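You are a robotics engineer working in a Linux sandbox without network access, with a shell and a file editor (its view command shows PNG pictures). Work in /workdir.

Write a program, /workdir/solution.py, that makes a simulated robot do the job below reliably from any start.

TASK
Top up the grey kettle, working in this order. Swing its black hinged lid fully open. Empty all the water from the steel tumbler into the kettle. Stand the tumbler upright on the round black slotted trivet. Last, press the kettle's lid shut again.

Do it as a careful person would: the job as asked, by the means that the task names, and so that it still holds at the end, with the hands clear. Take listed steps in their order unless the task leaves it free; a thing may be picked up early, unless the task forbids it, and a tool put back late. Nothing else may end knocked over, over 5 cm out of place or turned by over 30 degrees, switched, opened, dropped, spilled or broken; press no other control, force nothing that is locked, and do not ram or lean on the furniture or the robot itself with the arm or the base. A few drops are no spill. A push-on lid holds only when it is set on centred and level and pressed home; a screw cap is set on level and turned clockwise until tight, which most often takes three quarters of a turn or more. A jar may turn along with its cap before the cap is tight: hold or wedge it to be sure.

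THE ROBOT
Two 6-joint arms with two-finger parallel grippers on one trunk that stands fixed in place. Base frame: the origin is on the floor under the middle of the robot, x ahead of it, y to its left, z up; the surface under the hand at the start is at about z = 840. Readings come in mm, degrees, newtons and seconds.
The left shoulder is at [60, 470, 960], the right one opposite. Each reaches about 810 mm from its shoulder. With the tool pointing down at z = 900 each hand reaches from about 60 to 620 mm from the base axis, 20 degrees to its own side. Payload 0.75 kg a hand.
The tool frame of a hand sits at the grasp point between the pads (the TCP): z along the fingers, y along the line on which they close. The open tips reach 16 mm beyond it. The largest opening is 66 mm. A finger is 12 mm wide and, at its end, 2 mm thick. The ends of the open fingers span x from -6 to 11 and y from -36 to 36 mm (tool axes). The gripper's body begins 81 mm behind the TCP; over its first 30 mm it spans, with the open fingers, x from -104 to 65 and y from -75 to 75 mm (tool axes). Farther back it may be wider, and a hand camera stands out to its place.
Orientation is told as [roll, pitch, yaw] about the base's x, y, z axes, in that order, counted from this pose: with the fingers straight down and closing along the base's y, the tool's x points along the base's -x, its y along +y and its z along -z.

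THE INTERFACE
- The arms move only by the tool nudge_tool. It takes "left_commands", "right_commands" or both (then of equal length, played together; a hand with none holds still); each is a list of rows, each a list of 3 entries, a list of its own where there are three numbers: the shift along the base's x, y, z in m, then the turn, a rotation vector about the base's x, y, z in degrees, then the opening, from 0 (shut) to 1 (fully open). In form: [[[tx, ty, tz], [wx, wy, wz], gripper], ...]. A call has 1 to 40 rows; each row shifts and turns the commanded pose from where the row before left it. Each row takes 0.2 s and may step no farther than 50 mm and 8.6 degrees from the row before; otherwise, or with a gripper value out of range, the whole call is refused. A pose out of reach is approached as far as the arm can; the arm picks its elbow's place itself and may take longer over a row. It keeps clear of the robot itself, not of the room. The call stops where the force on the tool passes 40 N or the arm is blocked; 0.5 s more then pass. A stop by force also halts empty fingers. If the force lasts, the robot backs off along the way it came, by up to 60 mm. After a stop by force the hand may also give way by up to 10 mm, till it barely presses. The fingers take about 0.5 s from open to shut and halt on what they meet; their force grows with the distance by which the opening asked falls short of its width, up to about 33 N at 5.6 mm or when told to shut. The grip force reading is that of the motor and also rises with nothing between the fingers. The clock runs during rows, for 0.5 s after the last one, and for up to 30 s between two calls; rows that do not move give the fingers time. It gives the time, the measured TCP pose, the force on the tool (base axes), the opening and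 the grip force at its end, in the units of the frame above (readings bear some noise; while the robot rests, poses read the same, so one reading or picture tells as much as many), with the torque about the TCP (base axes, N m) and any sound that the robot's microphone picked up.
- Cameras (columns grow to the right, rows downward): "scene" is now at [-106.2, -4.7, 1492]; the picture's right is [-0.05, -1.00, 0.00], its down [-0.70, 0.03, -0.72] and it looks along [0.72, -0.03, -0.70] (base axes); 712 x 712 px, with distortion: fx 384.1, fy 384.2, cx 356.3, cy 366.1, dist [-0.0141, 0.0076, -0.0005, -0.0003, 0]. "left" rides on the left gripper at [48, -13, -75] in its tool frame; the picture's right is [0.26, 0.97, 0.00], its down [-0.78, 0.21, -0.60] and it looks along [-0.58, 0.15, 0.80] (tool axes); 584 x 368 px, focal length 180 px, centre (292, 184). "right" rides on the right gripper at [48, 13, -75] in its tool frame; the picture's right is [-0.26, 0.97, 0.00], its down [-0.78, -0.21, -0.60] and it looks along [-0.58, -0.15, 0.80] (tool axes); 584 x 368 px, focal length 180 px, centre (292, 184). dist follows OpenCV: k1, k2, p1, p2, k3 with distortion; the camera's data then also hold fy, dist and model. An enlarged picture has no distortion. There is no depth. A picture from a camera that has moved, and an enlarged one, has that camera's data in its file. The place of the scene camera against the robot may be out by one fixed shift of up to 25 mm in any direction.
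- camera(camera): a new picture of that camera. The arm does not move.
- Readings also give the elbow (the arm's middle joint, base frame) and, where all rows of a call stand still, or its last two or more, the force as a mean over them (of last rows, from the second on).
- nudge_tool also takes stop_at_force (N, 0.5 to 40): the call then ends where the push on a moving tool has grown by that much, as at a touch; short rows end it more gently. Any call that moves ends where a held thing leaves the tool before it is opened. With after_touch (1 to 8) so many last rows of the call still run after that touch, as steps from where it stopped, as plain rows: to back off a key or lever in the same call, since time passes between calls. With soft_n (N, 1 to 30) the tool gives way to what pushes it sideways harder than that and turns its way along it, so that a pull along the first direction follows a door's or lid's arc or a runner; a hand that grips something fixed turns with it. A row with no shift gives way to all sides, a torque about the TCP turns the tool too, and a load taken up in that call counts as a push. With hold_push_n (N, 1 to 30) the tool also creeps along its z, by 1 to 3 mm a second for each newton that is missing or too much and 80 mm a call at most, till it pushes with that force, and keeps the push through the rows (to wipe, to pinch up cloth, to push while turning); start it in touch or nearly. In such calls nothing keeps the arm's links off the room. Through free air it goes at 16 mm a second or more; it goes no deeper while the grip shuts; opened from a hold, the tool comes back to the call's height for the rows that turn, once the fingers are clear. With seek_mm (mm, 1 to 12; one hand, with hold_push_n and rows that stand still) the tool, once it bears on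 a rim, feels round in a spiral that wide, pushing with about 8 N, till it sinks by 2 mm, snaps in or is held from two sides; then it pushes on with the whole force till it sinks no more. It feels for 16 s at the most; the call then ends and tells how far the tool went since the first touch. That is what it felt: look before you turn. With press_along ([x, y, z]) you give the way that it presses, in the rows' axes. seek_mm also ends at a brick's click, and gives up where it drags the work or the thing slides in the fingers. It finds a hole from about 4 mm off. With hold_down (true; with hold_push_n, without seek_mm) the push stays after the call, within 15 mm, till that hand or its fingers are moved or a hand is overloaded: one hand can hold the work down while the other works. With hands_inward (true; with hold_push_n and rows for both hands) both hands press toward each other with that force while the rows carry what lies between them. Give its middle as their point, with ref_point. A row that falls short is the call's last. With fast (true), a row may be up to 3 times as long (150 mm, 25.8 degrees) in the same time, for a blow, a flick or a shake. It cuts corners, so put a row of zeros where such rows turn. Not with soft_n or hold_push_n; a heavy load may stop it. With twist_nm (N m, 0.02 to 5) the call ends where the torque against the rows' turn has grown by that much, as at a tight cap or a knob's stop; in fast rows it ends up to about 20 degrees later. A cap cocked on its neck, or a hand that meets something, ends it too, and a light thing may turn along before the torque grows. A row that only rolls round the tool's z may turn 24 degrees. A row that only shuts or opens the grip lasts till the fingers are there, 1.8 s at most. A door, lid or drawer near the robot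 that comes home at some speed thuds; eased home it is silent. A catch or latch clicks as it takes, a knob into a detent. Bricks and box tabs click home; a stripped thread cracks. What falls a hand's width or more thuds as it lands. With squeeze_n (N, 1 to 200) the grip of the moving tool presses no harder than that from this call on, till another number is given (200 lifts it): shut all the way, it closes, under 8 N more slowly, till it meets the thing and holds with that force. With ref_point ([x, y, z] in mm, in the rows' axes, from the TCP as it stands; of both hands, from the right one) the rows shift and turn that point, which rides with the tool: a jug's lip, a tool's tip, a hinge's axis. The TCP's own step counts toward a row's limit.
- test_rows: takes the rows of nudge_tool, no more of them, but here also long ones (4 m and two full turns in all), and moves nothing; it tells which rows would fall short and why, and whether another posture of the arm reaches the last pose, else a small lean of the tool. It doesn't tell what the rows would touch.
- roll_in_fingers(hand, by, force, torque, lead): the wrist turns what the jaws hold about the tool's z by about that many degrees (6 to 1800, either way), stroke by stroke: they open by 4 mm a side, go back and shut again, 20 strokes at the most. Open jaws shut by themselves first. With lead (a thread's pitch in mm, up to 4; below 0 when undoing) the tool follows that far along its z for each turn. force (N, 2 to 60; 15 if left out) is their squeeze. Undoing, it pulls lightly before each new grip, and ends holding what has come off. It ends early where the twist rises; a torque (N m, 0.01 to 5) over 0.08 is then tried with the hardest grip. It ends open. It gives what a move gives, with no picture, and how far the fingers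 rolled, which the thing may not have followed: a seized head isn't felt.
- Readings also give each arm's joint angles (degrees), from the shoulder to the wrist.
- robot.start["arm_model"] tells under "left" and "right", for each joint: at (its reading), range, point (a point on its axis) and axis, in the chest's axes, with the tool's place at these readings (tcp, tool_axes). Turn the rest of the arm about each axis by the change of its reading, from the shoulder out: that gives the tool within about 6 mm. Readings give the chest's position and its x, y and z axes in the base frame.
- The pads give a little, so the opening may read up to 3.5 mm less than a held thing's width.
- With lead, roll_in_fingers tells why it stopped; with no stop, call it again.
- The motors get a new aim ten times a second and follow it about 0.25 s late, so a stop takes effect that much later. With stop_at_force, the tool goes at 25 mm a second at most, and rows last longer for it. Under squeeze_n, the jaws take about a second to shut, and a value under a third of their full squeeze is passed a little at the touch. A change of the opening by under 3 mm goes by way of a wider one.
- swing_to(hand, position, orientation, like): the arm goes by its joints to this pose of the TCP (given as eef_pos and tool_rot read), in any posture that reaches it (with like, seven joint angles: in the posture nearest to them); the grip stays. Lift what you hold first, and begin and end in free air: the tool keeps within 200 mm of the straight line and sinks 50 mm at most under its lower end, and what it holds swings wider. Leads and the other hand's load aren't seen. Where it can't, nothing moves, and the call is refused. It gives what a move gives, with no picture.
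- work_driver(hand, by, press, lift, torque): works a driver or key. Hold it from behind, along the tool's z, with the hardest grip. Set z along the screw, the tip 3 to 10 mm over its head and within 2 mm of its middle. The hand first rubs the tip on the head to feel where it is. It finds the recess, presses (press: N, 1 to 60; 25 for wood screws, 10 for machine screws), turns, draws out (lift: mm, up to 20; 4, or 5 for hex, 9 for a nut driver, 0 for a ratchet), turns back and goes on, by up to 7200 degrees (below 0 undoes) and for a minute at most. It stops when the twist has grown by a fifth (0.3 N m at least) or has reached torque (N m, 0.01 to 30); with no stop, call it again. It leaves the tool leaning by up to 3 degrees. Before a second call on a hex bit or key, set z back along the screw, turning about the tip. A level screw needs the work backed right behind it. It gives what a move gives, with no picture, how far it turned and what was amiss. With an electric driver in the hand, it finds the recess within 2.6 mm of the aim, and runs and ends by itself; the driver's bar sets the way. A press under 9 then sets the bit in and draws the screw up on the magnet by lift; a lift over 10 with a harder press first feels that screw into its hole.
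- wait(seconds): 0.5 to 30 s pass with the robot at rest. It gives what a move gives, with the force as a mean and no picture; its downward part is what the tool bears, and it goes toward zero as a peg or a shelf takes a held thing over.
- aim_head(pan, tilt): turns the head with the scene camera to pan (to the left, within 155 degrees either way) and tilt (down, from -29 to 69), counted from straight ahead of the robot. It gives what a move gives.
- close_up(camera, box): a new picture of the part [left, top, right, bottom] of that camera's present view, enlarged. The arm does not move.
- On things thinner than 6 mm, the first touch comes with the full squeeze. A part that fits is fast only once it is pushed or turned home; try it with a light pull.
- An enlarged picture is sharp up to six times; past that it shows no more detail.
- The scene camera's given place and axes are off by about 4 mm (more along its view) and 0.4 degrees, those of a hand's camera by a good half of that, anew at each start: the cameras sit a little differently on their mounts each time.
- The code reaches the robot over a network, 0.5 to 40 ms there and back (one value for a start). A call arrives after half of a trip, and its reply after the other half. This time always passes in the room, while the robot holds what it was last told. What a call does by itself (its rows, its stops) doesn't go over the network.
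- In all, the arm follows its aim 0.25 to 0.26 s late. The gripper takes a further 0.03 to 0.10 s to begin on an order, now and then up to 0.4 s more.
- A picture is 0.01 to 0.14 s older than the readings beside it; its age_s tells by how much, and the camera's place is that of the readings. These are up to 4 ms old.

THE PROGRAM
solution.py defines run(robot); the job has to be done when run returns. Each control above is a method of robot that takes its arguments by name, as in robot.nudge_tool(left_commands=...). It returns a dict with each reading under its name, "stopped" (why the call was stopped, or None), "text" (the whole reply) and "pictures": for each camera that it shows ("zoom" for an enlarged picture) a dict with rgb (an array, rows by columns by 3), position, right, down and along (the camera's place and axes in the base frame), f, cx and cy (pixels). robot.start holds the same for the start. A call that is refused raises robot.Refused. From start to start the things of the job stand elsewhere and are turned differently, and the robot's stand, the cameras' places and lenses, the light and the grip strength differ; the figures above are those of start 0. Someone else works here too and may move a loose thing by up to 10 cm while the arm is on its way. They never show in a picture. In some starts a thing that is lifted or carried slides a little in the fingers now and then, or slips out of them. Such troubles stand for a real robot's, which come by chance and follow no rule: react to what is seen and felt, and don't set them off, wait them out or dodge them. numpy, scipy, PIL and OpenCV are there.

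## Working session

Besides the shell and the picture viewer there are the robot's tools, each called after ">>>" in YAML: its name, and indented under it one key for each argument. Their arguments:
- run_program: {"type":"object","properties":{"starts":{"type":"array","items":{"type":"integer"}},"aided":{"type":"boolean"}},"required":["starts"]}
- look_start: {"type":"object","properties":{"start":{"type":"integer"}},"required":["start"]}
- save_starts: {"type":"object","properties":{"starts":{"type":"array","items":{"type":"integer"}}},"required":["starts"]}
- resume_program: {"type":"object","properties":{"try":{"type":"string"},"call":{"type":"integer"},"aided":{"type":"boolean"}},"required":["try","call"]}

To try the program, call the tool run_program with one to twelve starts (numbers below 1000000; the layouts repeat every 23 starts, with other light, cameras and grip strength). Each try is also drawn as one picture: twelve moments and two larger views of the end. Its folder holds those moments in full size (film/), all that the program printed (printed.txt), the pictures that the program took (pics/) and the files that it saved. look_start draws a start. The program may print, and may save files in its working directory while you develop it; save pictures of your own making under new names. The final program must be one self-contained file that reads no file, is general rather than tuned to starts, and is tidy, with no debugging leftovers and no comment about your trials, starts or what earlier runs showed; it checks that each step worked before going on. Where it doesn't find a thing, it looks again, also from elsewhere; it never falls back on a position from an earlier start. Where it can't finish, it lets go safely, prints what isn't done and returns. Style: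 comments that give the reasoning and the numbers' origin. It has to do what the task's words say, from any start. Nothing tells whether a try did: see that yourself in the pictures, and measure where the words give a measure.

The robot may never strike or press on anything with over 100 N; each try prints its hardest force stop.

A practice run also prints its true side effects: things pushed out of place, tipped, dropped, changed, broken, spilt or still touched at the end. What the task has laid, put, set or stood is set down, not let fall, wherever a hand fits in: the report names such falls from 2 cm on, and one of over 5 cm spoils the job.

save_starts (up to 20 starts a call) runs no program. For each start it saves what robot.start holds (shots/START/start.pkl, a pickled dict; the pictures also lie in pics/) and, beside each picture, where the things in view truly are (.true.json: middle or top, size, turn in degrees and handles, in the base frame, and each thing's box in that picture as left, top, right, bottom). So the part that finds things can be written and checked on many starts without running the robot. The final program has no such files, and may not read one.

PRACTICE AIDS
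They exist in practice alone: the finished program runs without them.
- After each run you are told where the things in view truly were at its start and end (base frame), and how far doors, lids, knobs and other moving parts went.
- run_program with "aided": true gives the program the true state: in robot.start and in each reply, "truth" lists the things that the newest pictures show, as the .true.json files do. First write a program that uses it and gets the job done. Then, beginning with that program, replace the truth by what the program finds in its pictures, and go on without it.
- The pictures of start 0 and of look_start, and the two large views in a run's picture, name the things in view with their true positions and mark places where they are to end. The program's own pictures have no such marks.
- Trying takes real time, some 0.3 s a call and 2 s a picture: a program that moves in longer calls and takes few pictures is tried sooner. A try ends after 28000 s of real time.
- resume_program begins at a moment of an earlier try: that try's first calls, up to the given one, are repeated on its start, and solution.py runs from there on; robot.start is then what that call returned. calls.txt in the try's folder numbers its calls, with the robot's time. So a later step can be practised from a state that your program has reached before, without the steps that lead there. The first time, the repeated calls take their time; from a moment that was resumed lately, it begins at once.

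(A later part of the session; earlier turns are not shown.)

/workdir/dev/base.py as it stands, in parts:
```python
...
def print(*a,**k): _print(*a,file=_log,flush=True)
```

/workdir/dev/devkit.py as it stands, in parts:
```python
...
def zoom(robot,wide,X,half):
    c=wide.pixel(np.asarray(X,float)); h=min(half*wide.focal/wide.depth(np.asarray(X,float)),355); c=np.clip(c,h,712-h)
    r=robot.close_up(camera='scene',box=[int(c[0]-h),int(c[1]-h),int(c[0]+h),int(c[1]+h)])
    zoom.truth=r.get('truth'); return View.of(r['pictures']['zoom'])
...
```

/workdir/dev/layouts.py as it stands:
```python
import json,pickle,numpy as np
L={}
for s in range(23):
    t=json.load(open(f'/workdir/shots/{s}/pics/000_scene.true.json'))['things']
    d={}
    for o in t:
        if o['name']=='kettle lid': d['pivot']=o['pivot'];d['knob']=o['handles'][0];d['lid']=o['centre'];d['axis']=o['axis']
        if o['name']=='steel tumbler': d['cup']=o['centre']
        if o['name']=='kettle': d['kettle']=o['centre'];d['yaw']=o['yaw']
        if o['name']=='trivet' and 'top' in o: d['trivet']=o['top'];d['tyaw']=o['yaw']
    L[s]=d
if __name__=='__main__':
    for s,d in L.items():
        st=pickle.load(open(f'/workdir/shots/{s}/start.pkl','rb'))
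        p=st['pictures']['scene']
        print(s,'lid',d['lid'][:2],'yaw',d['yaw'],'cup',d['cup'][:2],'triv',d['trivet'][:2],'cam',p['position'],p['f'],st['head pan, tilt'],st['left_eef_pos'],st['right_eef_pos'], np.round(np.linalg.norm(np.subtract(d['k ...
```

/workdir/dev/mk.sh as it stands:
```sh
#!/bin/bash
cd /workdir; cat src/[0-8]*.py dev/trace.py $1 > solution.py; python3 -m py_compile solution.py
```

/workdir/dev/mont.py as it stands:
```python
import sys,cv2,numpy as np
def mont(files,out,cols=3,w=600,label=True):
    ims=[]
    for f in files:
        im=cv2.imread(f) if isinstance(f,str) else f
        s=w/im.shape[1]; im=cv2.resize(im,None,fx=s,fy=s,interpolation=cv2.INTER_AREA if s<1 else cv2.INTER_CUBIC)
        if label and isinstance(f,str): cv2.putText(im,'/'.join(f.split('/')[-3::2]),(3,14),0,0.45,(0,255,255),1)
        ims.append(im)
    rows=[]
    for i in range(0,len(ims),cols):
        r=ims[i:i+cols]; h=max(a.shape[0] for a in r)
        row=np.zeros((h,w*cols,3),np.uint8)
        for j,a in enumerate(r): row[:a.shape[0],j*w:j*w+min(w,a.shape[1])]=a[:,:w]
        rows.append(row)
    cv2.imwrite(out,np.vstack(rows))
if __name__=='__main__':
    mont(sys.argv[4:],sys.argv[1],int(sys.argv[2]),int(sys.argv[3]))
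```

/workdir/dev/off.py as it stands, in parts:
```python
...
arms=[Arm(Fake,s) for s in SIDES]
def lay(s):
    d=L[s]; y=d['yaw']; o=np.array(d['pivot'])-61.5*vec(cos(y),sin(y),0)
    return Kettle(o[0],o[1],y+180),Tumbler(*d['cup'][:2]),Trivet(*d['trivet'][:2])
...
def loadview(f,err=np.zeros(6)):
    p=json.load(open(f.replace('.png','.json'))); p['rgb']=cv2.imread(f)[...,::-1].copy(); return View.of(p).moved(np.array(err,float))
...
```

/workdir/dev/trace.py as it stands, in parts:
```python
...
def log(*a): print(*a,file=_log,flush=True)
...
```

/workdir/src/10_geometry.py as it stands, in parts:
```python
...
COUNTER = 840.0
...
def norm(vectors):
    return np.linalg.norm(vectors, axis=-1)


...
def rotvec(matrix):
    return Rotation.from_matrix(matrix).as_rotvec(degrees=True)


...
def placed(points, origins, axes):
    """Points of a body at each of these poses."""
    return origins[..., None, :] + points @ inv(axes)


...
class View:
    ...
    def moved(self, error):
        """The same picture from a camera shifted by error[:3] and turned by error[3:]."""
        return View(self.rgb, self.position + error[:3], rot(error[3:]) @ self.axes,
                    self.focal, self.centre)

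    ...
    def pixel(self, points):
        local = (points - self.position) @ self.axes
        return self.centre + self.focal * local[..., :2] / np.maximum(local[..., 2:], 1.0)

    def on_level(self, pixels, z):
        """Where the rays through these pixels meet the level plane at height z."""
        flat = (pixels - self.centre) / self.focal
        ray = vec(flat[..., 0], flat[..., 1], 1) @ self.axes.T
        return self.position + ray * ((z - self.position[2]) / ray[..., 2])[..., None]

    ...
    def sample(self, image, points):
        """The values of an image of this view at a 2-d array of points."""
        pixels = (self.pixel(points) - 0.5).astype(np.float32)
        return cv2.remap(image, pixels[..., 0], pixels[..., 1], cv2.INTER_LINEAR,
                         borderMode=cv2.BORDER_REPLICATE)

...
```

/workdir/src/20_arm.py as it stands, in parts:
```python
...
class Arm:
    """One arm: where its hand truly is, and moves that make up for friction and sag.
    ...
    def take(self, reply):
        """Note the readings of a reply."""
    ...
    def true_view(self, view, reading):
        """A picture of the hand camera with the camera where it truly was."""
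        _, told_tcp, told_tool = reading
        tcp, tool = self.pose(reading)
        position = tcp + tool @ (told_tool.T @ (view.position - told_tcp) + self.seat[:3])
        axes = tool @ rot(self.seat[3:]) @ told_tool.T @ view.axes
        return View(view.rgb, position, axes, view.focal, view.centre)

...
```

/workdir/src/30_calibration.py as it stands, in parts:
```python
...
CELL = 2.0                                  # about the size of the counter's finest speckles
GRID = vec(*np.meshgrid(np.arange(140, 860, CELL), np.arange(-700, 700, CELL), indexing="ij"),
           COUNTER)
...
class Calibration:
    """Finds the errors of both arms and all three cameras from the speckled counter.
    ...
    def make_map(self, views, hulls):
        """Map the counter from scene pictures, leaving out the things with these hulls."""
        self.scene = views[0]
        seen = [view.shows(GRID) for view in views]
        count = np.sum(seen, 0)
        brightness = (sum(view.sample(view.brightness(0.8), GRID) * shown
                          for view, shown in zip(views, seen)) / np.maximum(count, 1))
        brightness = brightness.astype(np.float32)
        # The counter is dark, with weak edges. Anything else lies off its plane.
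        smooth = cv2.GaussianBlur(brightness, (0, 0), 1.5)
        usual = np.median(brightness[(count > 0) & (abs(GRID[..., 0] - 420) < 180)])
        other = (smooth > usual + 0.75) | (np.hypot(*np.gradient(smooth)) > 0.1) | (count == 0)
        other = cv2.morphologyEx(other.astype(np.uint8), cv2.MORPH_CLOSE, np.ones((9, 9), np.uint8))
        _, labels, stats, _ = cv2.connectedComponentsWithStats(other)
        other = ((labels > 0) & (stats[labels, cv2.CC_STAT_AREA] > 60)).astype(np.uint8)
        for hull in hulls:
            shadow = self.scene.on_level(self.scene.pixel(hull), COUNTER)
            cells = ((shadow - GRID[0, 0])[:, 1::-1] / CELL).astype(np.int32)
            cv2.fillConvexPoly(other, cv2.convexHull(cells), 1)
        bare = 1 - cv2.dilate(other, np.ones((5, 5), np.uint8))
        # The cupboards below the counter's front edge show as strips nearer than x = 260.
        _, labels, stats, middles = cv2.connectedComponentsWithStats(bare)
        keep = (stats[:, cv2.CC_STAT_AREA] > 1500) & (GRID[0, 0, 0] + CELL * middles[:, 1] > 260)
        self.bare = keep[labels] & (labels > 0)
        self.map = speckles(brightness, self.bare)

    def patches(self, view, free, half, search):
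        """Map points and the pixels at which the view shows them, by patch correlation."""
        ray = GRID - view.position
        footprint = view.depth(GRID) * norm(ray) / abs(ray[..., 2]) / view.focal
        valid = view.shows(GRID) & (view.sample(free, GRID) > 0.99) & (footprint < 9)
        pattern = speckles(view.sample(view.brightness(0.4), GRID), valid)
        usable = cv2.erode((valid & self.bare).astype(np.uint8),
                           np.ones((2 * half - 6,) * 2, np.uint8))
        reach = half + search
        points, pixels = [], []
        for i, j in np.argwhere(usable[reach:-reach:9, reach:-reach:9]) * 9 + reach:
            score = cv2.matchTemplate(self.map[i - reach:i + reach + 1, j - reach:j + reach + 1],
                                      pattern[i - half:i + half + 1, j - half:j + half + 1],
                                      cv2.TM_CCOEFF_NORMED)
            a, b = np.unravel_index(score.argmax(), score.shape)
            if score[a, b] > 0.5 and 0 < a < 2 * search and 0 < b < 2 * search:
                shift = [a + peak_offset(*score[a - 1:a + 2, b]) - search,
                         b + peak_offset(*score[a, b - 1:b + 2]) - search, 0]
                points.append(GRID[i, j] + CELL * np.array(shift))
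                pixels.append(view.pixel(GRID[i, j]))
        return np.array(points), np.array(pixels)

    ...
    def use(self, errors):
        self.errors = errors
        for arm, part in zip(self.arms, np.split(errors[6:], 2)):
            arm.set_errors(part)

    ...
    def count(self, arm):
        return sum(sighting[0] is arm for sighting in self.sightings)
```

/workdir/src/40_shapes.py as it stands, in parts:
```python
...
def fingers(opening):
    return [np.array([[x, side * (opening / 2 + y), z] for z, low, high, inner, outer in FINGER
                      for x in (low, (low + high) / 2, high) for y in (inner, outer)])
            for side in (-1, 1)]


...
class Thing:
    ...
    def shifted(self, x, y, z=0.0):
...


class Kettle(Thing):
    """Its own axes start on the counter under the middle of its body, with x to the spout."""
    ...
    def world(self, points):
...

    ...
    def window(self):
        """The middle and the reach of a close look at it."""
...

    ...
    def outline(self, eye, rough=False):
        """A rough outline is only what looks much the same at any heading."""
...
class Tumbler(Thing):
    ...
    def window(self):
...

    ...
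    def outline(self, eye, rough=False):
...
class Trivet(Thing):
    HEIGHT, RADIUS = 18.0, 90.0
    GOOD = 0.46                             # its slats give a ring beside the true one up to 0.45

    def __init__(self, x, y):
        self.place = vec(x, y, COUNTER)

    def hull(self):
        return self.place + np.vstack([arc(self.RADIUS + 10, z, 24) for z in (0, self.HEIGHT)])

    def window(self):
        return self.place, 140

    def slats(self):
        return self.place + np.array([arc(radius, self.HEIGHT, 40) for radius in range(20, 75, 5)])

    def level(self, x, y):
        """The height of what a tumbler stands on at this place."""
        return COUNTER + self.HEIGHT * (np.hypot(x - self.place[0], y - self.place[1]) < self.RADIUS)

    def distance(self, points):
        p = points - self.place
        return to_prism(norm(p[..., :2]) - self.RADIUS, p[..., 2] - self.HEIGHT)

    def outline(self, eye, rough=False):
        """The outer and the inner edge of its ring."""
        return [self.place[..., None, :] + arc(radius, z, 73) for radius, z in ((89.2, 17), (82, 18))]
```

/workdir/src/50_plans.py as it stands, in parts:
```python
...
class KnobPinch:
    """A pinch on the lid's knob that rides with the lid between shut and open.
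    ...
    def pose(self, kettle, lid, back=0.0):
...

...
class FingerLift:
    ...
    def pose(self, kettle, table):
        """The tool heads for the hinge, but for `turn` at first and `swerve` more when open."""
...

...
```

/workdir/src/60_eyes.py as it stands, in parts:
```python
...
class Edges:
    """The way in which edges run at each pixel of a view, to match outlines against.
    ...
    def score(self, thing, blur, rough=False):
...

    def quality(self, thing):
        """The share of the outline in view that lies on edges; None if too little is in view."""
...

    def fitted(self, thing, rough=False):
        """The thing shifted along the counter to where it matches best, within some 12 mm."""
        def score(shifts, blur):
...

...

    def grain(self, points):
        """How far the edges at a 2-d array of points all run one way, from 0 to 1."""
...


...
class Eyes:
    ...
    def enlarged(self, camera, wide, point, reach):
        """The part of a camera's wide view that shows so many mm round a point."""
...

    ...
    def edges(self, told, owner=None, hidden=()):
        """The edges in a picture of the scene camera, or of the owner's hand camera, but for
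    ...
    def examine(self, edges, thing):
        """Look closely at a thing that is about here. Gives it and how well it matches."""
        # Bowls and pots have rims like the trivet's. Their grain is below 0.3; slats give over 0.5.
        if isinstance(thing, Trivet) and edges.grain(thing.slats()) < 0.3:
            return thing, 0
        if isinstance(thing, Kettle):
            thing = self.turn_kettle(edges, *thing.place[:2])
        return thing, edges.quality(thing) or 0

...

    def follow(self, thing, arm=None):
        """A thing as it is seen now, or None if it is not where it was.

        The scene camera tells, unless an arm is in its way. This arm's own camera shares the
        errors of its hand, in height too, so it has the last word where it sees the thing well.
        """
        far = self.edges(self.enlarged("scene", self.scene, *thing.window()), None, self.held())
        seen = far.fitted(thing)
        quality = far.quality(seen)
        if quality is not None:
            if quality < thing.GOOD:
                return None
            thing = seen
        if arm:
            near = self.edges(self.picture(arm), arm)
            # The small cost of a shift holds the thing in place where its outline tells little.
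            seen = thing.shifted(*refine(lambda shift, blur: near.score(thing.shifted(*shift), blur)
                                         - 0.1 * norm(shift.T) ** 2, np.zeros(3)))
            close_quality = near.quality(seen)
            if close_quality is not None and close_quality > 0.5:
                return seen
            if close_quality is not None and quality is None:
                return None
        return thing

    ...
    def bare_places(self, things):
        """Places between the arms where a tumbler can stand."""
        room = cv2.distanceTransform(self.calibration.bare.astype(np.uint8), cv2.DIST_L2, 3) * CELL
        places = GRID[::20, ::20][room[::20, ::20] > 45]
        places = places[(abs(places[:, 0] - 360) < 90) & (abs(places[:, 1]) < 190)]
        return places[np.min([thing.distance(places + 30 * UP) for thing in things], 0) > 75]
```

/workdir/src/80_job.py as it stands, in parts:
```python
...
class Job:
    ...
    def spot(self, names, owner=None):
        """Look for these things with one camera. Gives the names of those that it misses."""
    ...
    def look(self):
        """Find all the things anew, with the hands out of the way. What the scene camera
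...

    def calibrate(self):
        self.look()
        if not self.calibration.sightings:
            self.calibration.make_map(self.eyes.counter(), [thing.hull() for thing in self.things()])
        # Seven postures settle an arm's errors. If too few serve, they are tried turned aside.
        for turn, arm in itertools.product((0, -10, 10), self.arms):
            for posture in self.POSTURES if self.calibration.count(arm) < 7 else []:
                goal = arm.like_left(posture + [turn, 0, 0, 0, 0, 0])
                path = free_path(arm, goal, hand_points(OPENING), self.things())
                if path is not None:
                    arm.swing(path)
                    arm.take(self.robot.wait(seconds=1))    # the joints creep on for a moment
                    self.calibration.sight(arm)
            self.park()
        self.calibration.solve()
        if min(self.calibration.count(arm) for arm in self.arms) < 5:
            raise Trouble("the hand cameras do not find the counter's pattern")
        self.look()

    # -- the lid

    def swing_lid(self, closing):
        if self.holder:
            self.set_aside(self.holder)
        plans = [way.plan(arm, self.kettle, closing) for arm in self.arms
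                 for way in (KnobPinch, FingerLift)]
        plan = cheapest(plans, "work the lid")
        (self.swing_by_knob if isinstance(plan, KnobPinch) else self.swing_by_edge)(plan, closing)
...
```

```bash
cd /workdir && sed -n 135,175p runs/023_start31/calls.txt | cut -c1-260; for s in 23 24 25 26 27 28 30 31 32 33 35; do echo $s; awk '/sightings/{c=1} /  q /{ if(!c && $NF!="hand" && !($2 in f)){f[$2]=$NF} if(c && $NF!="hand" && $NF!="None"){ if(!($2 in m)||$NF<m[$2]) m[$2]=$NF}} END{print "   first K",f["Kettle"],"cup",f["Tumbler"]," min after: K",m["Kettle"],"cup",m["Tumbler"],"triv",m["Trivet"]}' runs/023_start$s/log.txt; grep errors runs/023_start$s/log.txt | cut -c1-60; done
```

```text
135 144.2 s camera
136 145.9 s nudge_tool
137 146.8 s nudge_tool
138 147.7 s nudge_tool
139 148.7 s nudge_tool
140 149.6 s nudge_tool
141 150.6 s nudge_tool
142 152.5 s nudge_tool
143 153.4 s nudge_tool
144 154.3 s nudge_tool
145 155.2 s nudge_tool
146 156.2 s nudge_tool
147 157.1 s nudge_tool
148 161.6 s nudge_tool
149 163.7 s nudge_tool
150 166.0 s nudge_tool
151 167.8 s swing_to
152 169.1 s swing_to
153 169.1 s close_up
154 169.5 s close_up
155 169.5 s close_up
156 171.9 s nudge_tool
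157 173.3 s swing_to
158 175.0 s swing_to
159 175.0 s close_up
160 175.1 s camera
161 176.8 s nudge_tool
162 177.7 s nudge_tool
163 178.7 s nudge_tool
164 179.6 s nudge_tool
165 180.5 s nudge_tool
166 181.4 s nudge_tool
167 183.1 s nudge_tool
168 184.0 s nudge_tool
169 184.9 s nudge_tool
170 185.9 s nudge_tool
171 186.8 s nudge_tool
172 187.7 s nudge_tool
173 191.4 s nudge_tool
174 196.9 s nudge_tool
175 198.1 s nudge_tool
23
   first K 0.43 cup 0.38  min after: K 0.5 cup 0.49 triv 0.35
   errors [2.08, 1.77, -12.96, 0.03, 0.49, 0.08, -1.13, 0.76
24
   first K 0.51 cup 0.42  min after: K 0.67 cup 0.34 triv 0.18
   errors [2.94, -0.74, -7.45, 0.03, 0.32, -0.0, 0.32, -0.13
25
   first K 0.48 cup 0.4  min after: K 0.69 cup 0.43 triv 0.25
   errors [-1.64, -3.39, -13.76, -0.11, -0.1, -0.02, 1.17, -
26
   first K 0.43 cup 0.36  min after: K 0.51 cup 0.05 triv 0.59
   errors [-9.42, 3.68, -9.46, -0.3, 0.47, -0.07, 0.8, -0.17
27
   first K 0.52 cup 0.44  min after: K 0.59 cup 0.49 triv 0.68
   errors [-3.32, 3.36, -7.92, 0.02, 0.24, -0.08, -0.86, 0.2
28
   first K 0.48 cup 0.35  min after: K 0.59 cup 0.12 triv 0.75
   errors [9.75, 1.08, -16.21, 0.22, 0.07, 0.05, 0.48, 0.04,
30
   first K 0.52 cup 0.39  min after: K 0.56 cup 0.49 triv 0.6
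   errors [0.68, 8.13, -7.3, 0.29, 0.05, 0.75, 0.78, 0.56, -
31
   first K 0.44 cup 0.33  min after: K 0.54 cup 0.29 triv 0.57
   errors [-2.75, -1.51, -14.5, -0.06, 0.23, -0.1, 0.13, -0.
32
   first K 0.5 cup 0.39  min after: K 0.59 cup 0.51 triv 0.7
   errors [-7.43, 2.9, -9.17, -0.14, 0.09, 0.81, -1.58, 0.04
33
   first K 0.58 cup 0.46  min after: K 0.68 cup 0.47 triv 0.65
   errors [-3.64, -3.17, -2.19, 0.09, 0.54, 0.49, 0.46, 0.08
35
   first K 0.46 cup 0.39  min after: K 0.57 cup 0.51 triv 0.3
   errors [1.42, -4.44, -14.26, -0.33, -0.25, -0.32, -0.85, 
```

```bash
cd /workdir && cp solution.py dev/last_full.py && cat > solution.py <<'E'
def run(robot):
    def show(r): print({k:r[k] for k in r if k.startswith('left_') or k=='time'}, [ (o['name'],o.get('handles'),o.get('centre')) for o in r.get('truth',[]) if 'lid' in o['name']])
    show(robot.start)
    robot.camera(camera='left')
    robot.close_up(camera='left',box=[200,60,400,260])
    robot.close_up(camera='scene',box=[230,220,350,340])
    for i in range(6):
        r=robot.nudge_tool(left_commands=[[[0,0,0],[0,0,0],0.0]], squeeze_n=6); show(r)
        if i<2: robot.close_up(camera='left',box=[200,60,400,260])
E
```

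```text
(no output)
```

>>> resume_program:
  try: "023_start31"
  call: 147
  aided: true

```text
start 31: the program ran to its end; ended at 164 s after 11 calls; force stops 0; side effects: none; picture: runs/024_start31/film.png
truly, at the start (base frame, mm): kettle lid middle [595.0, 121.0, 1039.0], turned to -0.0 degrees (shut 0.0, open 82.0); steel tumbler middle [345.0, 17.0, 888.0], turned 46.0 degrees; kettle middle [571.0, 136.0, 938.0], turned 149.0 degrees; trivet top [420.0, -226.0, 858.0], turned -179.0 degrees; trivet middle [420.0, -226.0, 849.0], turned -179.0 degrees
truly, at the end (base frame, mm): kettle lid middle [595.0, 121.0, 1039.0], turned to -0.0 degrees (shut 0.0, open 82.0); steel tumbler middle [345.0, 17.0, 888.0], turned 46.0 degrees; kettle middle [571.0, 136.0, 938.0], turned 149.0 degrees; trivet top [420.0, -226.0, 858.0], turned -179.0 degrees; kettle switch middle [601.0, 231.0, 862.0], turned to 0.0 degrees (shut 0.0, open 14.0); water bowl middle [670.0, 400.0, 872.0], turned -90.0 degrees; idli middle [758.0, -164.0, 858.0]; top drawer middle [512.0, 225.0, 715.0], slid to 0.0 (shut 0.0, open 465.0); idli middle [689.0, -209.0, 858.0]; trivet middle [420.0, -226.0, 849.0], turned -179.0 degrees; muslin cloth middle [744.0, -207.0, 854.0]; small idli plate middle [746.0, -221.0, 862.0], turned -90.0 degrees
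truly, parts that move: kettle lid turns from 0 (shut) to 82 (open) degrees: -0 at the start, -0 to -0 on the way, -0 at the end; kettle switch turns from 0 (shut) to 14 (open) degrees: -0 at the start, -0 to -0 on the way, 0 at the end; top drawer slides from 0 (shut) to 465 (open) mm: 0 at the start, 0 to 0 on the way, 0 at the end; right burner knob turns from 0 (shut) to 170 (open) degrees: 0 at the start, 0 to 0 on the way, 0 at the end
.3, 111.6, 1079.0], 'left_tool_rot': [2.3, 61.3, -178.5], 'left_force': [0.0, 1.0, -5.5], 'left_mean force': [2.28, -1.19, -5.8], 'left_moment': [-0.03, -0.17, -0.22], 'left_opening': 0.2, 'left_grasp_force': 12.3, 'left_joint angles': [44.1, 32.2, 0.0, 59.3, -52.2, 49.1, -114.6], 'left_elbow': [210.8, 325.0, 1183.3]} [('kettle lid', [[609.0, 113.0, 1062.0]], [595.0, 121.0, 1039.0])]
{'time': 161.0, 'left_eef_pos': [601.3, 111.6, 1079.3], 'left_tool_rot': [2.4, 61.3, -178.5], 'left_force': [4.2, -3.0, -3.7], 'left_mean force': [4.4, -3.38, -3.8], 'left_moment': [0.0, -0.09, -0.13], 'left_opening': 0.2, 'left_grasp_force': 11.5, 'left_joint angles': [44.1, 32.2, 0.0, 59.2, -52.2, 49.1, -114.6], 'left_elbow': [210.8, 325.0, 1183.3]} [('kettle lid', [[609.0, 113.0, 1062.0]], [595.0, 121.0, 1039.0])]
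{'time': 161.8, 'left_eef_pos': [601.5, 111.6, 1079.4], 'left_tool_rot': [2.4, 61.3, -178.4], 'left_force': [3.8, -4.5, -2.6], 'left_mean force': [5.08, -4.2, -3.6], 'left_moment': [-0.04, -0.06, -0.1], 'left_opening': 0.2, 'left_grasp_force': 12.2, 'left_joint angles': [44.1, 32.1, 0.0, 59.2, -52.2, 49.1, -114.6], 'left_elbow': [210.8, 325.0, 1183.3]} [('kettle lid', [[609.0, 113.0, 1062.0]], [595.0, 121.0, 1039.0])]
{'time': 162.5, 'left_eef_pos': [601.4, 111.6, 1079.7], 'left_tool_rot': [2.5, 61.3, -178.4], 'left_force': [5.0, -4.1, -3.3], 'left_mean force': [4.81, -4.31, -3.37], 'left_moment': [-0.03, -0.03, -0.1], 'left_opening': 0.2, 'left_grasp_force': 11.7, 'left_joint angles': [44.1, 32.1, 0.0, 59.2, -52.2, 49.1, -114.6], 'left_elbow': [210.8, 325.0, 1183.3]} [('kettle lid', [[609.0, 113.0, 1062.0]], [595.0, 121.0, 1039.0])]
{'time': 163.2, 'left_eef_pos': [601.6, 111.5, 1080.2], 'left_tool_rot': [2.5, 61.3, -178.4], 'left_force': [5.1, -4.1, -2.8], 'left_mean force': [4.88, -4.4, -2.99], 'left_moment': [0.0, -0.08, -0.15], 'left_opening': 0.2, 'left_grasp_force': 11.8, 'left_joint angles': [44.1, 32.1, 0.0, 59.2, -52.2, 49.1, -114.6], 'left_elbow': [210.8, 325.0, 1183.3]} [('kettle lid', [[609.0, 113.0, 1062.0]], [595.0, 121.0, 1039.0])]
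{'time': 163.9, 'left_eef_pos': [601.6, 111.5, 1080.5], 'left_tool_rot': [2.6, 61.4, -178.3], 'left_force': [5.0, -4.3, -3.3], 'left_mean force': [5.21, -4.62, -2.66], 'left_moment': [0.02, -0.06, -0.05], 'left_opening': 0.2, 'left_grasp_force': 11.6, 'left_joint angles': [44.1, 32.1, 0.0, 59.2, -52.2, 49.1, -114.6], 'left_elbow': [208.8, 324.4, 1183.8]} [('kettle lid', [[609.0, 113.0, 1062.0]], [595.0, 121.0, 1039.0])]
```

```bash
cd /workdir && cp dev/last_full.py solution.py; head -2 runs/024_start31/printed.txt | cut -c1-420; ls runs/024_start31/pics | tail -12; python3 dev/mont.py dev/a.png 3 520 $(ls runs/024_start31/pics/*.png | tail -5)
```

```text
{'time': 157.0, 'left_eef_pos': [601.9, 111.2, 1072.0], 'left_tool_rot': [1.6, 60.8, -179.5], 'left_force': [0.3, -0.4, -7.0], 'left_moment': [-0.05, 0.06, 0.08], 'left_opening': 45.8, 'left_grasp_force': 0.1, 'left_joint angles': [44.0, 32.4, 0.0, 59.9, -52.0, 48.6, -114.7], 'left_elbow': [210.5, 322.6, 1183.0]} [('kettle lid', [[609.0, 113.0, 1062.0]], [595.0, 121.0, 1039.0])]
{'time': 160.3, 'left_eef_pos': [601.3, 111.6, 1079.0], 'left_tool_rot': [2.3, 61.3, -178.5], 'left_force': [0.0, 1.0, -5.5], 'left_mean force': [2.28, -1.19, -5.8], 'left_moment': [-0.03, -0.17, -0.22], 'left_opening': 0.2, 'left_grasp_force': 12.3, 'left_joint angles': [44.1, 32.2, 0.0, 59.3, -52.2, 49.1, -114.6], 'left_elbow': [210.8, 325.0, 1183.3]} [('kettle lid', [[609.0, 113.0, 1062.0]], [595.0, 121.0, 1039.0]
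173_left.json
173_left.png
174_zoom.json
174_zoom.png
175_zoom.json
175_zoom.png
177_zoom.json
177_zoom.png
179_zoom.json
179_zoom.png
```

View /workdir/dev/a.png

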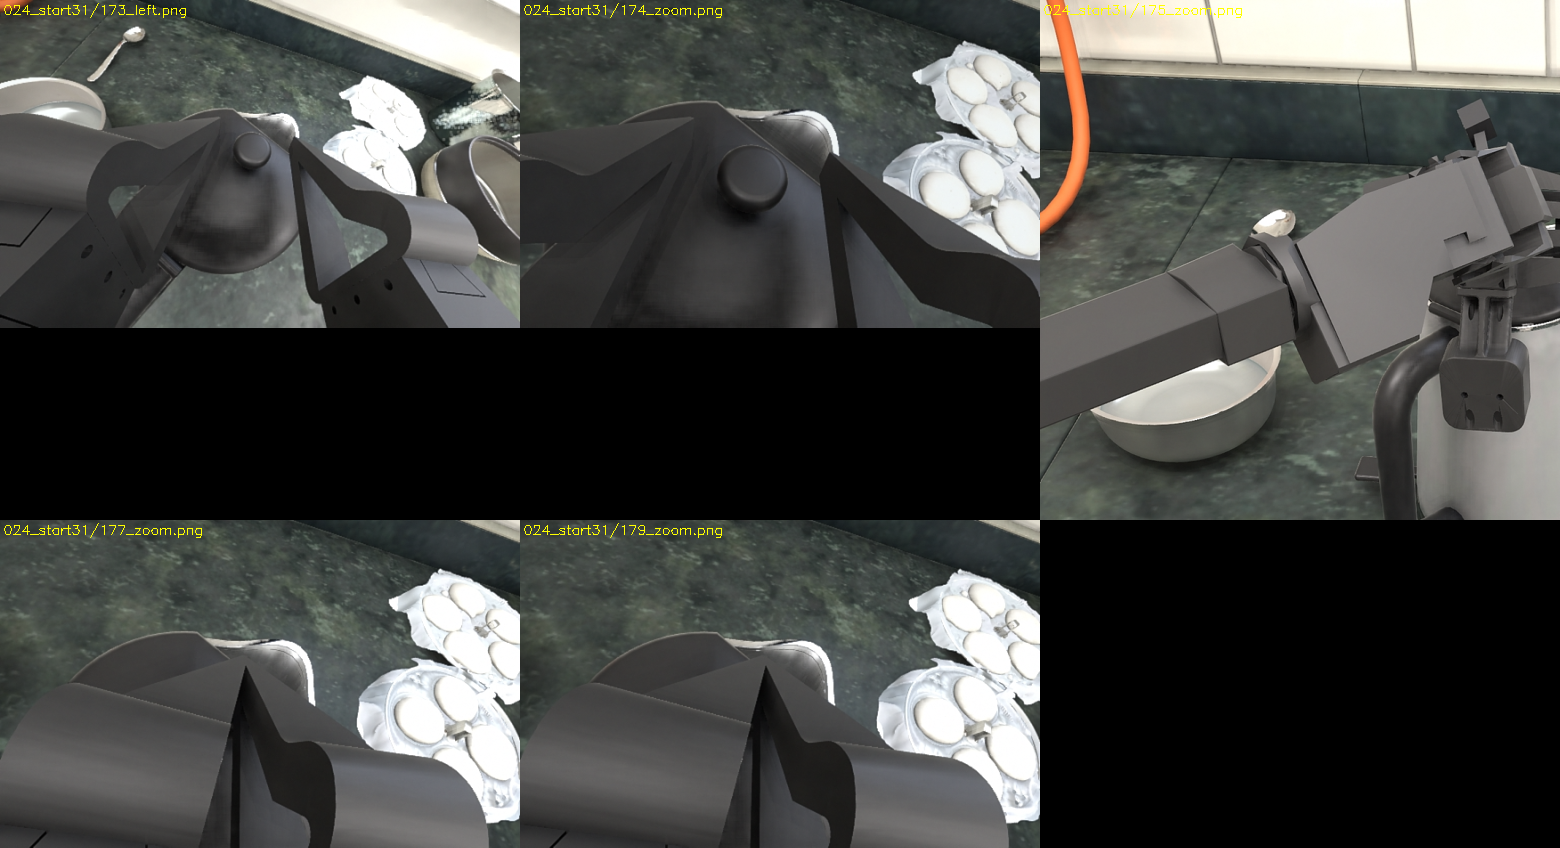

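```bash
cd /workdir && cat > dev/h1.py <<'E'
exec(open('/workdir/dev/off.py').read())
import re
e=np.array(eval(re.search(r'errors (\[.*\])',open('runs/023_start31/log.txt').read()).group(1)))
cal=Calibration(arms); cal.use(e); a=arms[0]; print(e[6:23])
r=eval(open('runs/024_start31/printed.txt').readline().split('} [')[0]+'}')
a.take(r); tcp,tool=a.pose(); print(tcp,tool.round(2), tcp+tool@KnobPinch.POINT)
K=Kettle(597.3,119.5,328.9); K.place[2]=839.6; p=KnobPinch(a,210,60,-20); print(p.pose(K,0.0)[0],K.world(K.KNOB))
v=a.true_view(loadview('runs/024_start31/pics/174_zoom.png'),a.reading)
im=cv2.convertScaleAbs(v.rgb[...,::-1],alpha=2.0)
for c in K.outline(v.position)+[placed(f,tcp,tool) for f in fingers(45.8)]:
    for q in v.pixel(c):
        if np.isfinite(q).all(): cv2.circle(im,tuple(q.astype(int)),2,(0,255,0),-1)
cv2.imwrite('dev/a.png',cv2.resize(im,None,fx=2,fy=2))
E
python3 dev/h1.py
```

```text
[ 0.1 -0.1  0.4 -0.5 -0.1  0.6  0.1 -0.1 -0.1  1.6  0.6  0.1  3.3 -0.1  0.2 -0.1 -0. ]
[ 601.1  113.4 1070.2] [[ 0.5 -0.   0.9]
 [-0.  -1.  -0. ]
 [ 0.9  0.  -0.5]] [ 607.8  113.3 1069.9]
[ 601.7  112.9 1064. ] [ 608.4  112.8 1063.6]
```

View /workdir/dev/a.png

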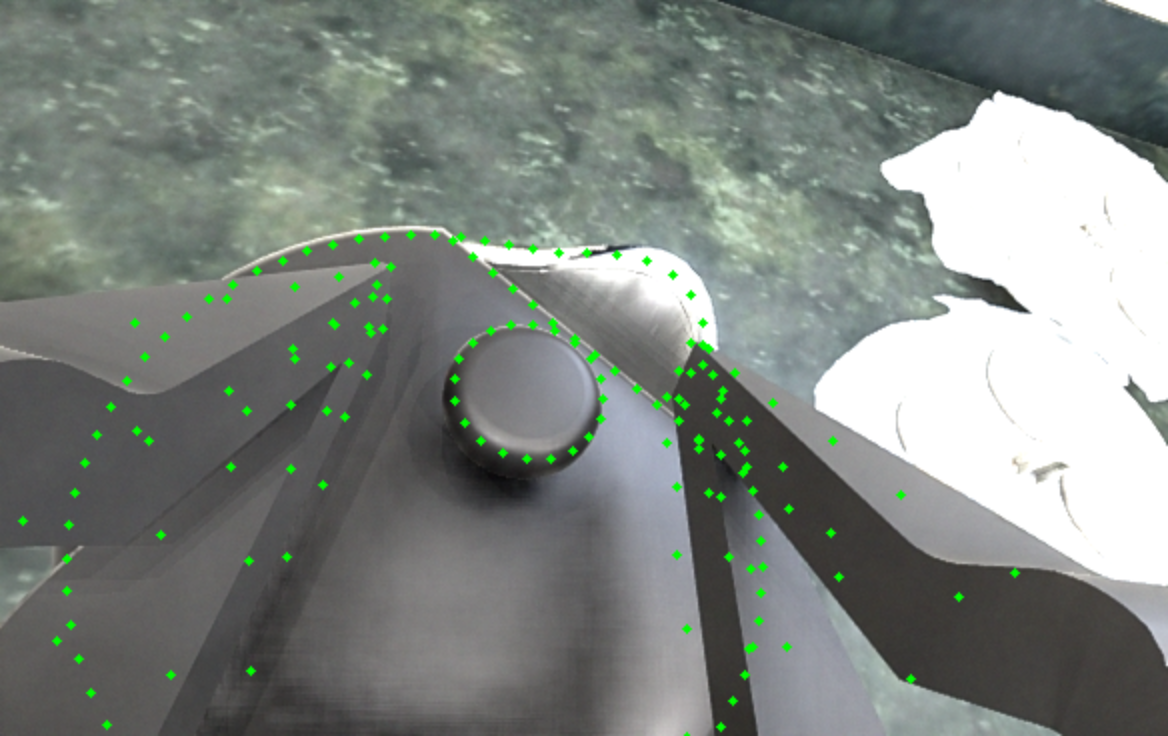

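```bash
cd /workdir && cat >> dev/trace.py <<'E'
_settle=Arm.settle; _send=Arm.send
MOVES=[]
def settle(self,tcp,tool,*a,**k):
    n=self.robot.n; self.trace=[self.pose()[0]-tcp]; self.goal=tcp
    _settle(self,tcp,tool,*a,**k)
    log('    settle',self.side,'calls',self.robot.n-n,'e',int(self.q[2]),'left',self.trace[-1],round(norm(rotvec(tool@self.pose()[1].T)),1),'z',np.array(self.trace)[:,2],'BAD' if norm(self.trace[-1])>2.5 else ''); self.goal=None
Arm.settle=settle
def send(self,steps,*a,**k):
    q0,c0,w0=self.q,self.command,self.way
    try: _send(self,steps,*a,**k)
    finally:
        MOVES.append(dict(side=self.side,n=self.robot.n,q0=q0,c0=c0,w0=w0,aim=np.array(steps[-1]),steps=len(steps),c=self.command,w=self.way,q=self.q,bias=self.bias,load=self.load,settle=getattr(self,'goal',None) is not None,reading=self.reading,t=self.reply['time']))
        pickle.dump(MOVES,open('moves.pkl','wb'))
    if getattr(self,'goal',None) is not None: self.trace.append(self.pose()[0]-self.goal)
Arm.send=send
E
python3 - <<'E'
s=open('/workdir/src/80_job.py').read()
print(s[s.index('    def calibrate'):s.index('    # -- the lid')])
E
```

```text
    def calibrate(self):
        self.look()
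        if not self.calibration.sightings:
            self.calibration.make_map(self.eyes.counter(), [thing.hull() for thing in self.things()])
        # Seven postures settle an arm's errors. If too few serve, they are tried turned aside.
        for turn, arm in itertools.product((0, -10, 10), self.arms):
            for posture in self.POSTURES if self.calibration.count(arm) < 7 else []:
                goal = arm.like_left(posture + [turn, 0, 0, 0, 0, 0])
                path = free_path(arm, goal, hand_points(OPENING), self.things())
                if path is not None:
                    arm.swing(path)
                    arm.take(self.robot.wait(seconds=1))    # the joints creep on for a moment
                    self.calibration.sight(arm)
            self.park()
        self.calibration.solve()
        if min(self.calibration.count(arm) for arm in self.arms) < 5:
            raise Trouble("the hand cameras do not find the counter's pattern")
        self.look()
```

```bash
cd /workdir && cat > dev/h2.py <<'E'
exec(open('/workdir/dev/off.py').read())
import re,os
def coh(edges,points):
    f=edges.view.sample(edges.blurred(0.7),points)[...,:2]
    return norm(f.sum((0,1)))/norm(f).sum()
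eyes=Eyes(Fake,arms,Calibration(arms))
for s in [23,24,25,26,27,28,29,30,31,32,33,35]:
    d=f'runs/023_start{s}'; K,C,T=lay(s%23)
    m=re.search(r'errors (\[.*\])',open(d+'/log.txt').read()); e=np.array(eval(m.group(1)))[:6] if m else np.array([0,0,-12,0,0,0.])
    out=[]
    for f in sorted(glob.glob(d+'/pics/*zoom.png'))[:14]:
        v=loadview(f,e)
        if v.position[0]>0 or v.focal<1200: continue
        p=v.on_level(np.array(v.rgb.shape[1::-1])/2,840); E=Edges(v,[])
        t=E.fitted(Trivet(*p[:2])); q=E.quality(t)
        if q and q>0.25: out.append(f"{'T' if norm((t.place-T.place)[:2])<16 else 'f'}({t.place[0]:.0f},{t.place[1]:.0f}) q{q:.2f} g{E.grain(t.slats()):.2f} c{coh(E,t.slats()):.2f}")
    print(s,' | '.join(out),flush=True)
E
python3 dev/h2.py
```

```text
23 f(684,431) q0.28 g0.03 c0.68 | T(473,-236) q0.55 g0.44 c0.98
24 f(671,323) q0.31 g0.05 c0.66 | T(469,-170) q0.53 g0.46 c0.97
25 f(675,381) q0.31 g0.05 c0.67 | T(389,-307) q0.62 g0.32 c0.89
26 T(403,-269) q0.60 g0.42 c0.97
27 T(526,-182) q0.68 g0.41 c0.85 | f(501,-174) q0.27 g0.40 c0.79 | f(728,371) q0.28 g0.05 c0.73 | T(527,-181) q0.69 g0.42 c0.86
28 f(677,433) q0.31 g0.06 c0.72 | T(418,-225) q0.75 g0.54 c0.97 | f(396,-219) q0.42 g0.55 c0.96
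29 f(675,425) q0.30 g0.05 c0.65 | T(357,-235) q0.71 g0.47 c0.96 | f(330,-224) q0.36 g0.46 c0.94
30 f(670,379) q0.30 g0.06 c0.70 | T(366,-271) q0.62 g0.34 c0.88
31 T(418,-226) q0.57 g0.32 c0.88
32 f(660,489) q0.30 g0.06 c0.71 | T(447,-176) q0.70 g0.56 c0.96 | f(424,-174) q0.29 g0.56 c0.96
33 f(677,431) q0.29 g0.04 c0.69 | T(458,-209) q0.55 g0.52 c0.97 | f(434,-202) q0.26 g0.46 c0.94
35 T(437,-113) q0.61 g0.43 c0.96 | f(412,-112) q0.25 g0.40 c0.93
```

```bash
cd /workdir && python3 - <<'E'
def sub(f,a,b):
    s=open(f).read(); assert s.count(a)==1,(f,a,s.count(a)); open(f,'w').write(s.replace(a,b))
sub('src/40_shapes.py','''    GOOD = 0.46                             # its slats give a ring beside the true one up to 0.45''','''    GOOD = 0.43                             # its slats give a ring beside the true one about 0.35''')
sub('src/60_eyes.py','''Their grain is below 0.3; slats give over 0.5.
        if isinstance(thing, Trivet) and edges.grain(thing.slats()) < 0.3:''','''Their grain is near 0.1; slats give over 0.3.
        if isinstance(thing, Trivet) and edges.grain(thing.slats()) < 0.2:''')
sub('src/60_eyes.py','''    def follow(self, thing, arm=None):''','''    def gauge(self, kettle):
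        """Set the scene camera's height roughly, by how large the kettle looks. To the camera,
        a kettle that seems to float by some mm is the same as hanging that much lower itself."""
        edges = self.edges(self.enlarged("scene", self.scene, *kettle.window()))
        ray = kettle.window()[0] - edges.view.position
        fits = [edges.fitted(kettle.shifted(*z * ray / ray[2])) for z in range(-24, 25, 4)]
        self.calibration.errors[2] -= max(fits, key=lambda fit: edges.score(fit, 0.6)).place[2] - COUNTER

    def follow(self, thing, arm=None):''')
sub('src/60_eyes.py','''        room = cv2.distanceTransform(self.calibration.bare.astype(np.uint8), cv2.DIST_L2, 3) * CELL
        places = GRID[::20, ::20][room[::20, ::20] > 45]
''','''        places = self.calibration.bare_places(45)
''')
sub('src/30_calibration.py','''            shadow = self.scene.on_level(self.scene.pixel(hull), COUNTER)''','''            shadow = self.scene.on_level(self.scene.moved(self.errors[:6]).pixel(hull), COUNTER)''')
sub('src/30_calibration.py','''    def patches(self''','''    def bare_places(self, radius):
        """True places, 40 mm apart, that have bare counter all round them."""
        room = cv2.distanceTransform(self.bare.astype(np.uint8), cv2.DIST_L2, 3) * CELL
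        pixels = self.scene.pixel(GRID[::20, ::20][room[::20, ::20] > radius])
        return self.scene.moved(self.errors[:6]).on_level(pixels, COUNTER)

    def patches(self''')
sub('src/80_job.py','''    def calibrate(self):
        self.look()
        if not self.calibration.sightings:
            self.calibration.make_map''','''    def calibrate(self):
        if not self.calibration.sightings:
            # The scene camera may be 25 mm off in height, and outlines then 4 % off in size.
            for self.calibration.errors[2] in (0, -16, 16, 0):
                if not self.spot(["kettle"]):
                    self.eyes.gauge(self.kettle)
                    break
            self.look()
            self.calibration.make_map''')
sub('src/80_job.py','''            for self.calibration.errors[2] in (0, -16, 16, 0):
''','''            for rise in (0, -16, 16, 0):
                self.calibration.errors[2] = rise
''')
E
cat >> dev/trace.py <<'E'
_gauge=Eyes.gauge
def gauge(self,k): _gauge(self,k); log('   gauge',self.calibration.errors[2])
Eyes.gauge=gauge
E
dev/mk.sh
```

```text
(no output)
```

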